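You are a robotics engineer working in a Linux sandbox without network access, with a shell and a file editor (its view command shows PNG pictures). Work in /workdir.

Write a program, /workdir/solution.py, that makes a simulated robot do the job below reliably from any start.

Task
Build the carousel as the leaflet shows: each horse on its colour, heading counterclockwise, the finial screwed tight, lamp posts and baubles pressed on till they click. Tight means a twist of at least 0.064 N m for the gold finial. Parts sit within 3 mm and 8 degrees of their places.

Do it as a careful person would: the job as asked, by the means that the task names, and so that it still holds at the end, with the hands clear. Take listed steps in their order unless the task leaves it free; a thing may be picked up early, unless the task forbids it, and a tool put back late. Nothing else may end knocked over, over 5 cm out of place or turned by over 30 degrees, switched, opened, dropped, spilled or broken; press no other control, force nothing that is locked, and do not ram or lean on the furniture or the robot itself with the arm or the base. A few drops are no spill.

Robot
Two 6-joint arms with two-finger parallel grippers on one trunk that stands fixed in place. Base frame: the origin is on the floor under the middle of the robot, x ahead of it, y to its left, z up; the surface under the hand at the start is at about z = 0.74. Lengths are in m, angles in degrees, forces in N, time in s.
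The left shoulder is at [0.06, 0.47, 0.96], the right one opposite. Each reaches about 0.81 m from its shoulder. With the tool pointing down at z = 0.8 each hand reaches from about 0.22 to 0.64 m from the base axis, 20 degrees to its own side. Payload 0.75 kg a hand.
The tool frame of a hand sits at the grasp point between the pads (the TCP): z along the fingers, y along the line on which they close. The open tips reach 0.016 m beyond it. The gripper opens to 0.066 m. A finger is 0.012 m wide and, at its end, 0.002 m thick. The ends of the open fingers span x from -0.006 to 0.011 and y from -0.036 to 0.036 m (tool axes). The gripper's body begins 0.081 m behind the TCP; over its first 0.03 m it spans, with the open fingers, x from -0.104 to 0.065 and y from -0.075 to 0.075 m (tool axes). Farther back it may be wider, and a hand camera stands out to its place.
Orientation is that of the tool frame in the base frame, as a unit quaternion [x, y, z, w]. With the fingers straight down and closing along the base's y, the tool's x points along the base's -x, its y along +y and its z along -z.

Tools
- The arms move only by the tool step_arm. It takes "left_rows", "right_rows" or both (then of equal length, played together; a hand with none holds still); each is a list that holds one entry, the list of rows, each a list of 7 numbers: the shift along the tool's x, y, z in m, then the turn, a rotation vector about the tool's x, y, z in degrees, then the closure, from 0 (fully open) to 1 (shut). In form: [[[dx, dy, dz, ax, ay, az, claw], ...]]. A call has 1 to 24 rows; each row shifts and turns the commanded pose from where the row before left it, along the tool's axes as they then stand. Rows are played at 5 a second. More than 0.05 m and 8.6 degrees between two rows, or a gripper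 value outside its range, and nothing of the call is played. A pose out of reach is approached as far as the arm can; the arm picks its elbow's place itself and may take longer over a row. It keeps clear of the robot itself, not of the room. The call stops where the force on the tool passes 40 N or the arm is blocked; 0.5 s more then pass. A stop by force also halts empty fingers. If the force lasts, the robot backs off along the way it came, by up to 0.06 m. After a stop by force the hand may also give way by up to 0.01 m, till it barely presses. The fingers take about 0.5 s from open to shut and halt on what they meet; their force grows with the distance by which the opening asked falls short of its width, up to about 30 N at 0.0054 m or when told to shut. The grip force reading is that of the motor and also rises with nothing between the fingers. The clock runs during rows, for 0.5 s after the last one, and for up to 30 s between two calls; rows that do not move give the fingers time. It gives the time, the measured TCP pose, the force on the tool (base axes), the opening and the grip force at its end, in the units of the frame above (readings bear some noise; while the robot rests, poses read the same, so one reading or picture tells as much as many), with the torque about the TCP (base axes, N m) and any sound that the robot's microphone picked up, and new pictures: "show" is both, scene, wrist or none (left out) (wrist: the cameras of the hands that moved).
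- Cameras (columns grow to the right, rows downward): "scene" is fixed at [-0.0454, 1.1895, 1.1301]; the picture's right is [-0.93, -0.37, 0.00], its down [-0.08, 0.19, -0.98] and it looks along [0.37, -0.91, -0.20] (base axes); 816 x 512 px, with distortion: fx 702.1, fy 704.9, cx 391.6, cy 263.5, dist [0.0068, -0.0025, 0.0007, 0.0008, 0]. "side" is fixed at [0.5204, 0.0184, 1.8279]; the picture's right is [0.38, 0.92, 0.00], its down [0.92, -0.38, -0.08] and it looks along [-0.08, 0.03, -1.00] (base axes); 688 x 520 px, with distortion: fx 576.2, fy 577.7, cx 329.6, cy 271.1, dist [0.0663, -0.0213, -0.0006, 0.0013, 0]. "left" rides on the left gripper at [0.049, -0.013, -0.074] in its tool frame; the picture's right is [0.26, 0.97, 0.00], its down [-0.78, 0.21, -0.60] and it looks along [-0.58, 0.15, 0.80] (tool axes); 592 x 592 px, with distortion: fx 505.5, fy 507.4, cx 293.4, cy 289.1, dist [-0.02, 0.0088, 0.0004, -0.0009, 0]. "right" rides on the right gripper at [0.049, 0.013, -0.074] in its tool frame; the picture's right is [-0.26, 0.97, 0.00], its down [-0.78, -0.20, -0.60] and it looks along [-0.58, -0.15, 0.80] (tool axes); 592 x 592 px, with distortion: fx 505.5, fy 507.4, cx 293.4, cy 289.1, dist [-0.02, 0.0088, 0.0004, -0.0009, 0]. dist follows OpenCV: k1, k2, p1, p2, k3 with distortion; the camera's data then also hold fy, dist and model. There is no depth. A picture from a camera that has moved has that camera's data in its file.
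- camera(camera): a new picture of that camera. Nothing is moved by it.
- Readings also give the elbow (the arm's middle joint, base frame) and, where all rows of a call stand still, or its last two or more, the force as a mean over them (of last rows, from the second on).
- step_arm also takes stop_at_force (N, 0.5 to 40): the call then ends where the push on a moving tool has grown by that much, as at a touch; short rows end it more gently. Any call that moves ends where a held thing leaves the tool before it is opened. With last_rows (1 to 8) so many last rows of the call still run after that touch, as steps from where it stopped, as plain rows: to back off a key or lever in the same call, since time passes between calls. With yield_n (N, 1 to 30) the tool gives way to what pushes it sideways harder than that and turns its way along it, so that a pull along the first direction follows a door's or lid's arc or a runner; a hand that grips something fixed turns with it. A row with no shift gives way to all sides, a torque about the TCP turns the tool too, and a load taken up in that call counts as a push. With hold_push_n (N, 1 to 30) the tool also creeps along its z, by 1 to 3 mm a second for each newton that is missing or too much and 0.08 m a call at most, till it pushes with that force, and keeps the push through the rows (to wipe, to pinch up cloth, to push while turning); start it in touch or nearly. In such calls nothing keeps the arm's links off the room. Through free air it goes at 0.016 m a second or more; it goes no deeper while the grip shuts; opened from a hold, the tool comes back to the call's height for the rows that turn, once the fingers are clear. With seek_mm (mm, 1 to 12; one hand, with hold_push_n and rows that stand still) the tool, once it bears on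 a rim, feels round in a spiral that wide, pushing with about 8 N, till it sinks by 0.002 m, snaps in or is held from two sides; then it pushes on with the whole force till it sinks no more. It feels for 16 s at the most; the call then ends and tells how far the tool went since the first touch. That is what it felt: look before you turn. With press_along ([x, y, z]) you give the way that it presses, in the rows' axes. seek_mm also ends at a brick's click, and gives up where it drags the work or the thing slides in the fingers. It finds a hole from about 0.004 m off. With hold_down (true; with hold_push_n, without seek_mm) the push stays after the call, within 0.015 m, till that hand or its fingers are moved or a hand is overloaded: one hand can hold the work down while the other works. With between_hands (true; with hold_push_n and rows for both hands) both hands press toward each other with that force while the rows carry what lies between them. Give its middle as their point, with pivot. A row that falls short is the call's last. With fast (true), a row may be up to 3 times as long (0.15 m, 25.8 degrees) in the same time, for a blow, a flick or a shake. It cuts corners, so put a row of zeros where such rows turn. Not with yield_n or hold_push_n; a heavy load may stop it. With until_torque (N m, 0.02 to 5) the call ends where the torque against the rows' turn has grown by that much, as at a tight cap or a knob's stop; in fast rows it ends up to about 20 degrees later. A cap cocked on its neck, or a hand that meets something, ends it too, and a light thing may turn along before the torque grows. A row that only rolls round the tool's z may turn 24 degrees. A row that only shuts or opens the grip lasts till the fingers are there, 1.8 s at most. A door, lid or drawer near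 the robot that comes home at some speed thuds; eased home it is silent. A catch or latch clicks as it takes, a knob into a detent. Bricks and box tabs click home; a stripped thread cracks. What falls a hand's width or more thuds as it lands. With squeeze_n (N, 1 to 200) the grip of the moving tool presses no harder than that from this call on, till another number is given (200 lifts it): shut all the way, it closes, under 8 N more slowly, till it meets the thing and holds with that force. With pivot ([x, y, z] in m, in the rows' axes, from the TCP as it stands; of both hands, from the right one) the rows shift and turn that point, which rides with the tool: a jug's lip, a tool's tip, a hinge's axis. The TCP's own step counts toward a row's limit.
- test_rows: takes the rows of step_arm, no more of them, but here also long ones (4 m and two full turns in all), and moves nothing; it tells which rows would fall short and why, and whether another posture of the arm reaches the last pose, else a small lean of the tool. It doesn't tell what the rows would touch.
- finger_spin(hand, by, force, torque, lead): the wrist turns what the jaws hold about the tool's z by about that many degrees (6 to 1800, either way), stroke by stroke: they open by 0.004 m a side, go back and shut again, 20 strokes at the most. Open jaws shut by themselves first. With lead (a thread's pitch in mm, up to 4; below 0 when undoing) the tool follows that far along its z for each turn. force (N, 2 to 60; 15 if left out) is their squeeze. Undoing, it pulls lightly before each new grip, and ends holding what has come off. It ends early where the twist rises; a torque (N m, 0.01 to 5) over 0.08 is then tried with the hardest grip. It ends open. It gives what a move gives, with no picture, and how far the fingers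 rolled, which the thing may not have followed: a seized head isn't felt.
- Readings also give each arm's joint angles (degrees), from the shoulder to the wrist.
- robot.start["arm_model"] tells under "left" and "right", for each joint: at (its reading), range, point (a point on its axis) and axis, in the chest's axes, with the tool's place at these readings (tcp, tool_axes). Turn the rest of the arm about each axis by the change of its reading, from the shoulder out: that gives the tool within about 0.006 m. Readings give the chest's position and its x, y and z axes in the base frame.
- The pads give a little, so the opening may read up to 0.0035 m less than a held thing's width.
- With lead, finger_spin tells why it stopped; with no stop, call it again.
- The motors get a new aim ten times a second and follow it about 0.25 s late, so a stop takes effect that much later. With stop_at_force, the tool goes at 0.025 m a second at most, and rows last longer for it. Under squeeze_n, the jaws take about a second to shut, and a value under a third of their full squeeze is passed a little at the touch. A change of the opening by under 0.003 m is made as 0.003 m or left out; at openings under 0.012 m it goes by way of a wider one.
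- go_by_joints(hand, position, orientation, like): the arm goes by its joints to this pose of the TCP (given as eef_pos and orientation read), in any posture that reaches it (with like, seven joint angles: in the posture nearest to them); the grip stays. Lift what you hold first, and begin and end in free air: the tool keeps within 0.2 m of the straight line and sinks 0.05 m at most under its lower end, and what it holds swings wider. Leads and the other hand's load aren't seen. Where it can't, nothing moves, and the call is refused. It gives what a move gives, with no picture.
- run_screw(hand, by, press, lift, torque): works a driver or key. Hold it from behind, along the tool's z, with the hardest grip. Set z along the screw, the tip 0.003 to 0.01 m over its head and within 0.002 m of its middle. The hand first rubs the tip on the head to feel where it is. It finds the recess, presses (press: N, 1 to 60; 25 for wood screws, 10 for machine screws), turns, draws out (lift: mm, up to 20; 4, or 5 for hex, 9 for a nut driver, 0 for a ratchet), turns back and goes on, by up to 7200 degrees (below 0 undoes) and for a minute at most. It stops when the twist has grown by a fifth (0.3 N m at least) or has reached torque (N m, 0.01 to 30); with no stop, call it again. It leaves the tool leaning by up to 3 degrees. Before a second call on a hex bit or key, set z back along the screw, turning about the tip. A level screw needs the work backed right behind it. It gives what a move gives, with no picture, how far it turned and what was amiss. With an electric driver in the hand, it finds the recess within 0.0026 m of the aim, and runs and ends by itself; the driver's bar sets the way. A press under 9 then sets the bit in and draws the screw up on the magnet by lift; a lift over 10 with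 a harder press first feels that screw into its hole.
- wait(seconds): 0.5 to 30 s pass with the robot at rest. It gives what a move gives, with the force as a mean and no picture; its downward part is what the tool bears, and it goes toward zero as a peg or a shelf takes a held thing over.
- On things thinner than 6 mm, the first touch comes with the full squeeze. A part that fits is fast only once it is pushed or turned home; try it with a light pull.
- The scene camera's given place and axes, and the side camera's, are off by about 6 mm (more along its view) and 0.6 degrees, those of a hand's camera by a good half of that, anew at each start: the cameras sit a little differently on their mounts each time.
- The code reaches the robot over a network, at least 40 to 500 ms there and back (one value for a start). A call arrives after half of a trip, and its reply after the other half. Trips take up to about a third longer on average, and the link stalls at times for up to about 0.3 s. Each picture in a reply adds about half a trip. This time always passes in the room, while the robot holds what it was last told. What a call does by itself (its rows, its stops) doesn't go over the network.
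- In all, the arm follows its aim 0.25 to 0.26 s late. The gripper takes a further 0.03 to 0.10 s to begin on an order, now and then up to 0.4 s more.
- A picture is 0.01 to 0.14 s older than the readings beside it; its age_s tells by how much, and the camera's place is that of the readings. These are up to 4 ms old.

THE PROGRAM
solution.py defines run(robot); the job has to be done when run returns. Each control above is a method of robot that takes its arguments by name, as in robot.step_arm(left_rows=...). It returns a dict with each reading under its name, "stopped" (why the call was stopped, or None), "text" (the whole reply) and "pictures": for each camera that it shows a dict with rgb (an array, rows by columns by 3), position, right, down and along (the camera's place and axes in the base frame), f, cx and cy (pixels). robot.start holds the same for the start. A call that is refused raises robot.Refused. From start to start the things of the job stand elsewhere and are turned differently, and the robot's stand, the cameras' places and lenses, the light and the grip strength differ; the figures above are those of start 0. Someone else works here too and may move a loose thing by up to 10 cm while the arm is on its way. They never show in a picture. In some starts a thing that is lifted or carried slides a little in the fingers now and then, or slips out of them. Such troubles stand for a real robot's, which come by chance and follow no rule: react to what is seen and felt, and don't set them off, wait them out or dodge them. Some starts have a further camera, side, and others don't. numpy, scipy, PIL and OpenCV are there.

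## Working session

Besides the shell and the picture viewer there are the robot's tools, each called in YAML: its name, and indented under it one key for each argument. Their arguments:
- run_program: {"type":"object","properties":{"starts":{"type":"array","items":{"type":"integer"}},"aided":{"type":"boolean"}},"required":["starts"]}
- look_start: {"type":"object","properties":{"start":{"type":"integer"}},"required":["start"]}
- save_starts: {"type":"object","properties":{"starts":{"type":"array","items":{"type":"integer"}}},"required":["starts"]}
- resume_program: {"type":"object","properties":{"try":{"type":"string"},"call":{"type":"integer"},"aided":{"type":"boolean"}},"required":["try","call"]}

Start 0 reads:
time_s: 0.0
left_eef_pos: [0.3902, 0.3016, 1.0097]
left_orientation: [0.0, 1.0, 0.004, -0.011]
left_contact_force: [-0.2, -0.7, 1.1]
left_moment: [0.01, 0.0, -0.03]
left_opening: 0.066
left_grip_force: 0.1
left_joint angles: [27.0, 3.7, 0.0, 95.2, 0.1, 82.4, 26.9]
left_elbow: [0.13, 0.434, 1.2559]
right_eef_pos: [0.2861, -0.028, 1.0452]
right_orientation: [-0.004, 1.0, -0.011, -0.006]
right_contact_force: [1.2, 1.2, -0.5]
right_moment: [-0.02, 0.0, -0.01]
right_opening: 0.066
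right_grip_force: 0.0
right_joint angles: [62.9, 31.5, 0.0, 46.9, 0.1, 103.0, 62.3]
right_elbow: [0.155, -0.2849, 1.1849]
chest position: [-0.0, 0.0001, 0.96]
chest axes: [[1.0, 0.0, 0.0], [0.0, 1.0, 0.0], [0.0, 0.0, 1.0]]
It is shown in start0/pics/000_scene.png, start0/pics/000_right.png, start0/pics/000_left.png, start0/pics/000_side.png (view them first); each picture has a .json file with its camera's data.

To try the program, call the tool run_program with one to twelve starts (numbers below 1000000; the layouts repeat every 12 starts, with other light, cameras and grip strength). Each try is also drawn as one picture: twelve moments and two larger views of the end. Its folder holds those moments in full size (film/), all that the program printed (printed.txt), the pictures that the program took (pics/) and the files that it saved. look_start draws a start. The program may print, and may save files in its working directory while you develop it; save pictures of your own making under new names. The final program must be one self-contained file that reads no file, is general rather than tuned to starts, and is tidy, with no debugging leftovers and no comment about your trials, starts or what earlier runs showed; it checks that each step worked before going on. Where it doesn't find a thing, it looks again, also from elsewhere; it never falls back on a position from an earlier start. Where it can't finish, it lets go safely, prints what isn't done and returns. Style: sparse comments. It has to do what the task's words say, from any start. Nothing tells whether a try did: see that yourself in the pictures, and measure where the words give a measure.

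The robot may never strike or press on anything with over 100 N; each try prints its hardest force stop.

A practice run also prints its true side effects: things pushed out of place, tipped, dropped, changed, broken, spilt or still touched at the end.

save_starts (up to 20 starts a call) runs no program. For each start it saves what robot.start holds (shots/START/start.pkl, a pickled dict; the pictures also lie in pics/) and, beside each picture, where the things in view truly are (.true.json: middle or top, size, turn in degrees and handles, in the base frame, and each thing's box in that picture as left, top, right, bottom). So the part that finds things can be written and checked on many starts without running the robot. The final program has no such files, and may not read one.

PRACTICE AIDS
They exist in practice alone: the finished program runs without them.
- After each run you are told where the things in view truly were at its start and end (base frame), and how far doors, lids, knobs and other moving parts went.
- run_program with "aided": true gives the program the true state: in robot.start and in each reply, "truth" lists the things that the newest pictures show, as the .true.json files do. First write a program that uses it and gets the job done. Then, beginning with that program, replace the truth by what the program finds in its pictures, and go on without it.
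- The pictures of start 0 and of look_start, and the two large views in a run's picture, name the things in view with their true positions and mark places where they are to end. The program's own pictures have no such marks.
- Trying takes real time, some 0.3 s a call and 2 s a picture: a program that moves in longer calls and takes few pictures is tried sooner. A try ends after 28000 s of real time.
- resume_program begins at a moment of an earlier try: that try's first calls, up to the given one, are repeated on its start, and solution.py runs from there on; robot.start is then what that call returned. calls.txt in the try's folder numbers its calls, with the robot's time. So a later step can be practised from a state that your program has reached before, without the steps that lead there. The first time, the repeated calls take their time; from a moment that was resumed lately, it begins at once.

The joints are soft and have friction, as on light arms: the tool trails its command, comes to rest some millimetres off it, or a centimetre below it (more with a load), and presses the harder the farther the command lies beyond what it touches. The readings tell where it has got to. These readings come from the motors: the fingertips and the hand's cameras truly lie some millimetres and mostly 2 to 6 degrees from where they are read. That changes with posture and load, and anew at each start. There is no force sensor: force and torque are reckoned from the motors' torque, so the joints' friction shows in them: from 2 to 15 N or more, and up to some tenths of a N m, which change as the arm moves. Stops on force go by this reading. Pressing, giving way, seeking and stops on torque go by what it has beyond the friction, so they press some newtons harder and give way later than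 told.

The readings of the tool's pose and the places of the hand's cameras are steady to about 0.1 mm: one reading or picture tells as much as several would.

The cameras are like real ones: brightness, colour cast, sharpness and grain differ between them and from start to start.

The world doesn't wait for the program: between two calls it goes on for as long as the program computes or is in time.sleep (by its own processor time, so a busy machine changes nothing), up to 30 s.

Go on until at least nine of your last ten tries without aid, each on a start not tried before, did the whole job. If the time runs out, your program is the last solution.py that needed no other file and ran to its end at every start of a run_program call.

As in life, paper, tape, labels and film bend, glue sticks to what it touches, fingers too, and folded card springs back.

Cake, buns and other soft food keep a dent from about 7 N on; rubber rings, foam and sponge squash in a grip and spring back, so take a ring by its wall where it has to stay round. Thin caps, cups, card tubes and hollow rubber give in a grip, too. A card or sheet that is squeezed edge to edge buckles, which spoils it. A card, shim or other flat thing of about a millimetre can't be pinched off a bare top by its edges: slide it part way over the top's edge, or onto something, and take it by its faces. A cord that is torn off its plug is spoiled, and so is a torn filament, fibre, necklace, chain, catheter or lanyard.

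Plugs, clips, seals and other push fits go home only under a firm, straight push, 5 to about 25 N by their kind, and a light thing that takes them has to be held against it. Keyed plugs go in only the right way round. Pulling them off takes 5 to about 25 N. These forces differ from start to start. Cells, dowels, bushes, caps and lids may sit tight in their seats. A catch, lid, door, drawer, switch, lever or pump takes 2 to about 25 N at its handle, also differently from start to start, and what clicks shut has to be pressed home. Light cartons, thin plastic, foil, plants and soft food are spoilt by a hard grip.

```bash
cd /workdir; ls -laR . | head -50; cat start0/pics/*.json; nproc; python3 -c "import cv2, scipy, numpy; print(cv2.__version__, scipy.__version__, numpy.__version__)"
```

```text
.:
total 16
drwxr-xr-x  4 agent agent 4096 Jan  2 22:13 .
drwxr-xr-x 22 root  root  4096 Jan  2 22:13 ..
drwxr-xr-x  2 agent agent 4096 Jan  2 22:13 pics
drwxr-xr-x  3 agent agent 4096 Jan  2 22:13 start0

./pics:
total 8
drwxr-xr-x 2 agent agent 4096 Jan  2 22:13 .
drwxr-xr-x 4 agent agent 4096 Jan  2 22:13 ..

./start0:
total 12
drwxr-xr-x 3 agent agent 4096 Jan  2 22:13 .
drwxr-xr-x 4 agent agent 4096 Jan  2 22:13 ..
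drwxr-xr-x 2 agent agent 4096 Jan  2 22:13 pics

./start0/pics:
total 2068
drwxr-xr-x 2 agent agent   4096 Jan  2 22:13 .
drwxr-xr-x 3 agent agent   4096 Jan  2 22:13 ..
-rw-r--r-- 1 agent agent    271 Jan  1  1970 000_left.json
-rw-r--r-- 1 agent agent 517659 Jan  1  1970 000_left.png
-rw-r--r-- 1 agent agent    277 Jan  1  1970 000_right.json
-rw-r--r-- 1 agent agent 426473 Jan  1  1970 000_right.png
-rw-r--r-- 1 agent agent    277 Jan  1  1970 000_scene.json
-rw-r--r-- 1 agent agent 647005 Jan  1  1970 000_scene.png
-rw-r--r-- 1 agent agent    276 Jan  1  1970 000_side.json
-rw-r--r-- 1 agent agent 494488 Jan  1  1970 000_side.png
{"position": [0.3429, 0.2869, 1.085], "right": [-0.2553, 0.9667, 0.0138], "down": [0.7886, 0.2, 0.5814], "along": [0.5593, 0.1592, -0.8135], "f": 505.5, "cx": 293.4, "cy": 289.1, "fy": 507.4, "dist": [-0.02, 0.0088, 0.0004, -0.0009, 0], "model": "radial", "age_s": 0.044}{"position": [0.2379, -0.0146, 1.1192], "right": [0.2471, 0.9687, -0.0237], "down": [0.7856, -0.1861, 0.5901], "along": [0.5673, -0.1645, -0.807], "f": 505.5, "cx": 293.4, "cy": 289.1, "fy": 507.4, "dist": [-0.02, 0.0088, 0.0004, -0.0009, 0], "model": "radial", "age_s": 0.035}{"position": [-0.0454, 1.1895, 1.1301], "right": [-0.9271, -0.3749, 0.0], "down": [-0.0766, 0.1896, -0.9789], "along": [0.367, -0.9075, -0.2045], "f": 702.1, "cx": 391.6, "cy": 263.5, "fy": 704.9, "dist": [0.0068, -0.0025, 0.0007, 0.0008, 0], "model": "radial", "age_s": 0.086}{"position": [0.5204, 0.0184, 1.8279], "right": [0.3835, 0.9235, 0.0], "down": [0.9204, -0.3822, -0.0828], "along": [-0.0765, 0.0318, -0.9966], "f": 576.2, "cx": 329.6, "cy": 271.1, "fy": 577.7, "dist": [0.0663, -0.0213, -0.0006, 0.0013, 0], "model": "radial", "age_s": 0.097}2
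4.12.0 1.16.1 2.3.5
```

View /workdir/start0/pics/000_scene.png

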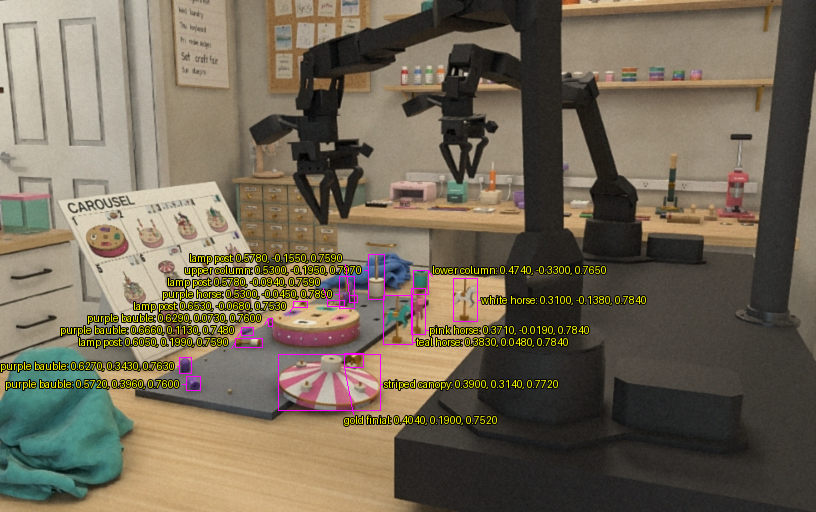

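View /workdir/start0/pics/000_side.png

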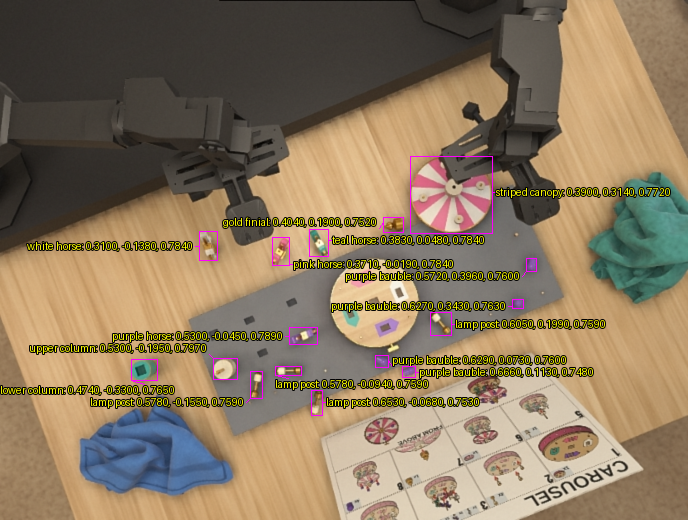

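View /workdir/start0/pics/000_left.png

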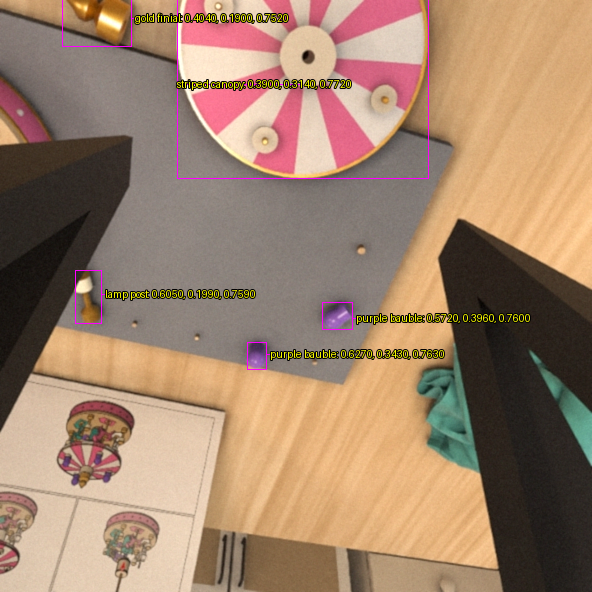

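View /workdir/start0/pics/000_right.png

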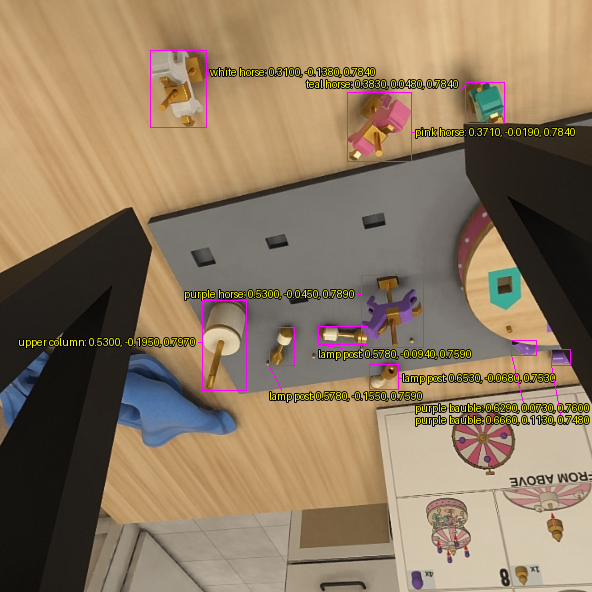

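save_starts:
  starts: [0,1,2,3,4,5,6,7,8,9,10,11]

```text
shots/0: start.pkl, pics/000_scene.true.json, pics/000_right.true.json, pics/000_left.true.json, pics/000_side.true.json
shots/1: start.pkl, pics/000_scene.true.json, pics/000_right.true.json, pics/000_left.true.json, pics/000_side.true.json
shots/2: start.pkl, pics/000_scene.true.json, pics/000_right.true.json, pics/000_left.true.json, pics/000_side.true.json
shots/3: start.pkl, pics/000_scene.true.json, pics/000_right.true.json, pics/000_left.true.json, pics/000_side.true.json
shots/4: start.pkl, pics/000_scene.true.json, pics/000_right.true.json, pics/000_left.true.json, pics/000_side.true.json
shots/5: start.pkl, pics/000_scene.true.json, pics/000_right.true.json, pics/000_left.true.json, pics/000_side.true.json
shots/6: start.pkl, pics/000_scene.true.json, pics/000_right.true.json, pics/000_left.true.json, pics/000_side.true.json
shots/7: start.pkl, pics/000_scene.true.json, pics/000_right.true.json, pics/000_left.true.json, pics/000_side.true.json
shots/8: start.pkl, pics/000_scene.true.json, pics/000_right.true.json, pics/000_left.true.json, pics/000_side.true.json
shots/9: start.pkl, pics/000_scene.true.json, pics/000_right.true.json, pics/000_left.true.json, pics/000_side.true.json
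shots/10: start.pkl, pics/000_scene.true.json, pics/000_right.true.json, pics/000_left.true.json, pics/000_side.true.json
shots/11: start.pkl, pics/000_scene.true.json, pics/000_right.true.json, pics/000_left.true.json, pics/000_side.true.json
```

```bash
cd /workdir; ls -R shots/0; cat shots/0/pics/000_side.true.json; echo; python3 -c "
import pickle
s=pickle.load(open('shots/0/start.pkl','rb'))
for k,v in s.items():
    if k=='pictures':
        for c,p in v.items(): print(c,{a:(b if a!='rgb' else b.shape) for a,b in p.items()})
    else: print(k,':',v)
"
```

```text
shots/0:
pics
start.pkl

shots/0/pics:
000_left.json
000_left.png
000_left.true.json
000_right.json
000_right.png
000_right.true.json
000_scene.json
000_scene.png
000_scene.true.json
000_side.json
000_side.png
000_side.true.json
{"time_s": 0.0, "things": [{"name": "pink horse", "centre": [0.371, -0.019, 0.784], "size": [0.043, 0.013, 0.088], "yaw": 127.0, "tilt": 0, "foot_top_z": [0.74, 0.828], "box": [272, 237, 289, 265]}, {"name": "teal horse", "centre": [0.383, 0.048, 0.784], "size": [0.043, 0.013, 0.088], "yaw": -172.0, "tilt": 0, "foot_top_z": [0.74, 0.828], "box": [309, 229, 328, 256]}, {"name": "purple horse", "centre": [0.53, -0.045, 0.789], "size": [0.043, 0.013, 0.088], "yaw": -90.0, "tilt": 0, "foot_top_z": [0.745, 0.833], "box": [289, 327, 317, 344]}, {"name": "white horse", "centre": [0.31, -0.138, 0.784], "size": [0.043, 0.013, 0.088], "yaw": 173.0, "tilt": 0, "foot_top_z": [0.74, 0.828], "box": [199, 231, 217, 260]}, {"name": "lower column", "centre": [0.474, -0.33, 0.765], "size": [0.034, 0.034, 0.05], "yaw": -93.0, "tilt": 0, "foot_top_z": [0.74, 0.79], "box": [131, 359, 157, 380]}, {"name": "upper column", "centre": [0.53, -0.195, 0.797], "size": [0.034, 0.034, 0.104], "yaw": -90.0, "tilt":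 0, "foot_top_z": [0.745, 0.849], "box": [213, 358, 237, 379]}, {"name": "striped canopy", "centre": [0.39, 0.314, 0.772], "size": [0.145, 0.145, 0.046], "yaw": -11.0, "tilt": 7, "foot_top_z": [0.739, 0.805], "box": [410, 156, 492, 233]}, {"name": "lamp post", "centre": [0.653, -0.068, 0.753], "size": [0.014, 0.014, 0.046], "yaw": -6.0, "tilt": 112, "foot_top_z": [0.737, 0.769], "box": [311, 390, 322, 415]}, {"name": "lamp post", "centre": [0.578, -0.094, 0.759], "size": [0.014, 0.014, 0.046], "yaw": -20.0, "tilt": 90, "foot_top_z": [0.751, 0.768], "box": [275, 366, 301, 375]}, {"name": "lamp post", "centre": [0.605, 0.199, 0.759], "size": [0.014, 0.014, 0.046], "yaw": -74.0, "tilt": 90, "foot_top_z": [0.751, 0.767], "box": [430, 312, 451, 335]}, {"name": "lamp post", "centre": [0.578, -0.155, 0.759], "size": [0.014, 0.014, 0.046], "yaw": 57.0, "tilt": 90, "foot_top_z": [0.751, 0.767], "box": [250, 371, 262, 398]}, {"name": "gold finial", "centre": [0.404, 0.19, 0.752], "size": [0.024, 0.024, 0.035], "yaw": 78.0, "tilt": 86, "foot_top_z": [0.739, 0.766], "box": [383, 217, 403, 232]}, {"name": "purple bauble", "centre": [0.572, 0.396, 0.76], "size": [0.016, 0.016, 0.022], "yaw": 142.0, "tilt": 83, "foot_top_z": [0.75, 0.769], "box": [526, 258, 536, 271]}, {"name": "purple bauble", "centre": [0.627, 0.343, 0.763], "size": [0.016, 0.016, 0.022], "yaw": -90.0, "tilt": 0, "foot_top_z": [0.752, 0.774], "box": [512, 299, 523, 308]}, {"name": "purple bauble", "centre": [0.629, 0.073, 0.76], "size": [0.016, 0.016, 0.022], "yaw": -143.0, "tilt": 83, "foot_top_z": [0.75, 0.769], "box": [375, 355, 388, 367]}, {"name": "purple bauble", "centre": [0.666, 0.113, 0.748], "size": [0.016, 0.016, 0.022], "yaw": -91.0, "tilt": 83, "foot_top_z": [0.738, 0.757], "box": [402, 366, 415, 377]}]}
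stopped : None
text : time_s: 0.0
left_eef_pos: [0.3902, 0.3016, 1.0097]
left_orientation: [0.0, 1.0, 0.004, -0.011]
left_contact_force: [-0.2, -0.7, 1.1]
left_moment: [0.01, 0.0, -0.03]
left_opening: 0.066
left_grip_force: 0.1
left_joint angles: [27.0, 3.7, 0.0, 95.2, 0.1, 82.4, 26.9]
left_elbow: [0.13, 0.434, 1.2559]
right_eef_pos: [0.2861, -0.028, 1.0452]
right_orientation: [-0.004, 1.0, -0.011, -0.006]
right_contact_force: [1.2, 1.2, -0.5]
right_moment: [-0.02, 0.0, -0.01]
right_opening: 0.066
right_grip_force: 0.0
right_joint angles: [62.9, 31.5, 0.0, 46.9, 0.1, 103.0, 62.3]
right_elbow: [0.155, -0.2849, 1.1849]
chest position: [-0.0, 0.0001, 0.96]
chest axes: [[1.0, 0.0, 0.0], [0.0, 1.0, 0.0], [0.0, 0.0, 1.0]]
time_s : 0.0
left_eef_pos : [0.3902, 0.3016, 1.0097]
left_orientation : [0.0, 1.0, 0.004, -0.011]
left_contact_force : [-0.2, -0.7, 1.1]
left_moment : [0.01, 0.0, -0.03]
left_opening : 0.066
left_grip_force : 0.1
left_joint angles : [27.0, 3.7, 0.0, 95.2, 0.1, 82.4, 26.9]
left_elbow : [0.13, 0.434, 1.2559]
right_eef_pos : [0.2861, -0.028, 1.0452]
right_orientation : [-0.004, 1.0, -0.011, -0.006]
right_contact_force : [1.2, 1.2, -0.5]
right_moment : [-0.02, 0.0, -0.01]
right_opening : 0.066
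right_grip_force : 0.0
right_joint angles : [62.9, 31.5, 0.0, 46.9, 0.1, 103.0, 62.3]
right_elbow : [0.155, -0.2849, 1.1849]
chest position : [-0.0, 0.0001, 0.96]
chest axes : [[1.0, 0.0, 0.0], [0.0, 1.0, 0.0], [0.0, 0.0, 1.0]]
scene {'position': array([-0.0454,  1.1895,  1.1301]), 'right': array([-0.9271, -0.3749,  0.    ]), 'down': array([-0.0766,  0.1896, -0.9789]), 'along': array([ 0.367 , -0.9075, -0.2045]), 'f': 702.1, 'cx': 391.6, 'cy': 263.5, 'fy': 704.9, 'dist': array([ 0.0068, -0.0025,  0.0007,  0.0008,  0.    ]), 'model': 'radial', 'age_s': 0.086, 'rgb': (512, 816, 3)}
right {'position': array([ 0.2379, -0.0146,  1.1192]), 'right': array([ 0.2471,  0.9687, -0.0237]), 'down': array([ 0.7856, -0.1861,  0.5901]), 'along': array([ 0.5673, -0.1645, -0.807 ]), 'f': 505.5, 'cx': 293.4, 'cy': 289.1, 'fy': 507.4, 'dist': array([-0.02  ,  0.0088,  0.0004, -0.0009,  0.    ]), 'model': 'radial', 'age_s': 0.035, 'rgb': (592, 592, 3)}
left {'position': array([0.3429, 0.2869, 1.085 ]), 'right': array([-0.2553,  0.9667,  0.0138]), 'down': array([0.7886, 0.2   , 0.5814]), 'along': array([ 0.5593,  0.1592, -0.8135]), 'f': 505.5, 'cx': 293.4, 'cy': 289.1, 'fy': 507.4, 'dist': array([-0.02  ,  0.0088,  0.0004, -0.0009,  0.    ]), 'model': 'radial', 'age_s': 0.044, 'rgb': (592, 592, 3)}
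side {'position': array([0.5204, 0.0184, 1.8279]), 'right': array([0.3835, 0.9235, 0.    ]), 'down': array([ 0.9204, -0.3822, -0.0828]), 'along': array([-0.0765,  0.0318, -0.9966]), 'f': 576.2, 'cx': 329.6, 'cy': 271.1, 'fy': 577.7, 'dist': array([ 0.0663, -0.0213, -0.0006,  0.0013,  0.    ]), 'model': 'radial', 'age_s': 0.097, 'rgb': (520, 688, 3)}
arm_model : {'left': {'at': [26.98, 3.68, 0.0, 95.18, 0.13, 82.42, 26.91], 'range': [[-175.0, 175.0], [-104.0, 70.0], [0.0, 0.0], [2.0, 178.0], [-175.0, 175.0], [-105.0, 126.0], [-175.0, 175.0]], 'point': [[0.06, 0.47, -0.048], [0.06, 0.47, 0.0], [0.06, 0.47, 0.0], [0.1301, 0.4343, 0.2956], [0.3062, 0.3447, 0.2647], [0.3943, 0.2998, 0.2493], [0.3921, 0.3007, 0.1446]], 'axis': [[0.0, 0.0, -1.0], [0.4536, 0.8912, 0.0], [0.0, 0.0, 0.0], [0.4536, 0.8912, 0.0], [-0.8806, 0.4482, 0.1541], [0.4533, 0.8914, -0.0022], [0.021, -0.0082, 0.9997]], 'slides': [False, False, False, False, False, False, False], 'tcp': [0.3902, 0.3015, 0.0496], 'tool_axes': [[-0.9998, -0.0001, 0.0202], [0.0001, 1.0, 0.0082], [-0.0202, 0.0082, -0.9998]]}, 'right': {'at': [62.87, 31.5, 0.0, 46.92, 0.11, 103.0, 62.31], 'range': [[-175.0, 175.0], [-104.0, 70.0], [0.0, 0.0], [2.0, 178.0], [-175.0, 175.0], [-105.0, 126.0], [-175.0, 175.0]], 'point': [[0.06, -0.47, -0.0481], [0.06, -0.47, 0.0], [0.06, -0.47, 0.0], [0.1546, -0.2853, 0.2247], [0.244, -0.1109, 0.2648], [0.2887, -0.0238, 0.2849], [0.2873, -0.026, 0.1802]], 'axis': [[0.0, 0.0, 1.0], [-0.89, 0.4561, 0.0], [0.0, 0.0, 0.0], [-0.89, 0.4561, 0.0], [0.4468, 0.8718, 0.2008], [-0.8901, 0.4557, 0.0018], [-0.0129, -0.0212, -0.9997]], 'slides': [False, False, False, False, False, False, False], 'tcp': [0.2862, -0.028, 0.0852], 'tool_axes': [[-0.9999, -0.0092, 0.0123], [-0.0094, 0.9997, -0.0211], [-0.0121, -0.0212,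 -0.9997]]}}
```

```bash
cd /workdir; mkdir -p v; python3 -c "
import pickle,cv2,numpy as np
for cam,sc in (('side',1),('scene',1)):
  for g in range(3):
    ims=[]
    for i in range(4*g,4*g+4):
        s=pickle.load(open(f'shots/{i}/start.pkl','rb'))
        p=s['pictures'][cam]
        im=np.zeros((600,850,3),np.uint8); r=p['rgb'][:600,:850]; im[:r.shape[0],:r.shape[1]]=r
        print(i,cam,p['rgb'].shape,p['position'],p['f'])
        ims.append(im)
    m=np.vstack([np.hstack(ims[:2]),np.hstack(ims[2:])])
    cv2.imwrite(f'v/{cam}{g}.png',m[...,::-1])
"
```

```text
0 side (520, 688, 3) [0.5204 0.0184 1.8279] 576.2
1 side (520, 688, 3) [0.2569 0.1778 1.7474] 660.3
2 side (520, 688, 3) [0.3066 0.3523 1.7454] 591.1
3 side (520, 688, 3) [ 0.6548 -0.0408  1.7542] 695.5
4 side (520, 688, 3) [0.1277 0.325  2.0606] 710.3
5 side (520, 688, 3) [ 0.273  -0.0612  1.7937] 635.0
6 side (520, 688, 3) [ 0.1027 -0.043   2.1467] 710.3
7 side (520, 688, 3) [0.4881 0.0522 1.9831] 687.0
8 side (520, 688, 3) [0.2303 0.0508 1.7865] 640.6
9 side (520, 688, 3) [ 0.2488 -0.2333  1.7873] 573.3
10 side (520, 688, 3) [0.263  0.0223 1.7645] 664.8
11 side (520, 688, 3) [ 0.2265 -0.0731  1.7817] 699.9
0 scene (512, 816, 3) [-0.0454  1.1895  1.1301] 702.1
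1 scene (512, 816, 3) [ 0.2835 -0.9786  1.0785] 699.0
2 scene (512, 816, 3) [0.2998 0.9229 1.1145] 702.1
3 scene (512, 816, 3) [ 0.13   -0.8438  1.2258] 618.8
4 scene (512, 816, 3) [ 0.159  -0.8157  1.2056] 672.8
5 scene (512, 816, 3) [0.1751 0.7498 1.2206] 617.4
6 scene (512, 816, 3) [0.1368 0.8    1.1665] 656.2
7 scene (512, 816, 3) [ 0.0349 -1.0227  1.1957] 702.1
8 scene (512, 816, 3) [0.2261 0.7621 1.2686] 682.6
9 scene (512, 816, 3) [0.2734 0.7876 1.1546] 702.1
10 scene (512, 816, 3) [-0.0609 -1.1165  1.3918] 702.1
11 scene (512, 816, 3) [ 0.1156 -1.2164  1.3516] 702.1
```

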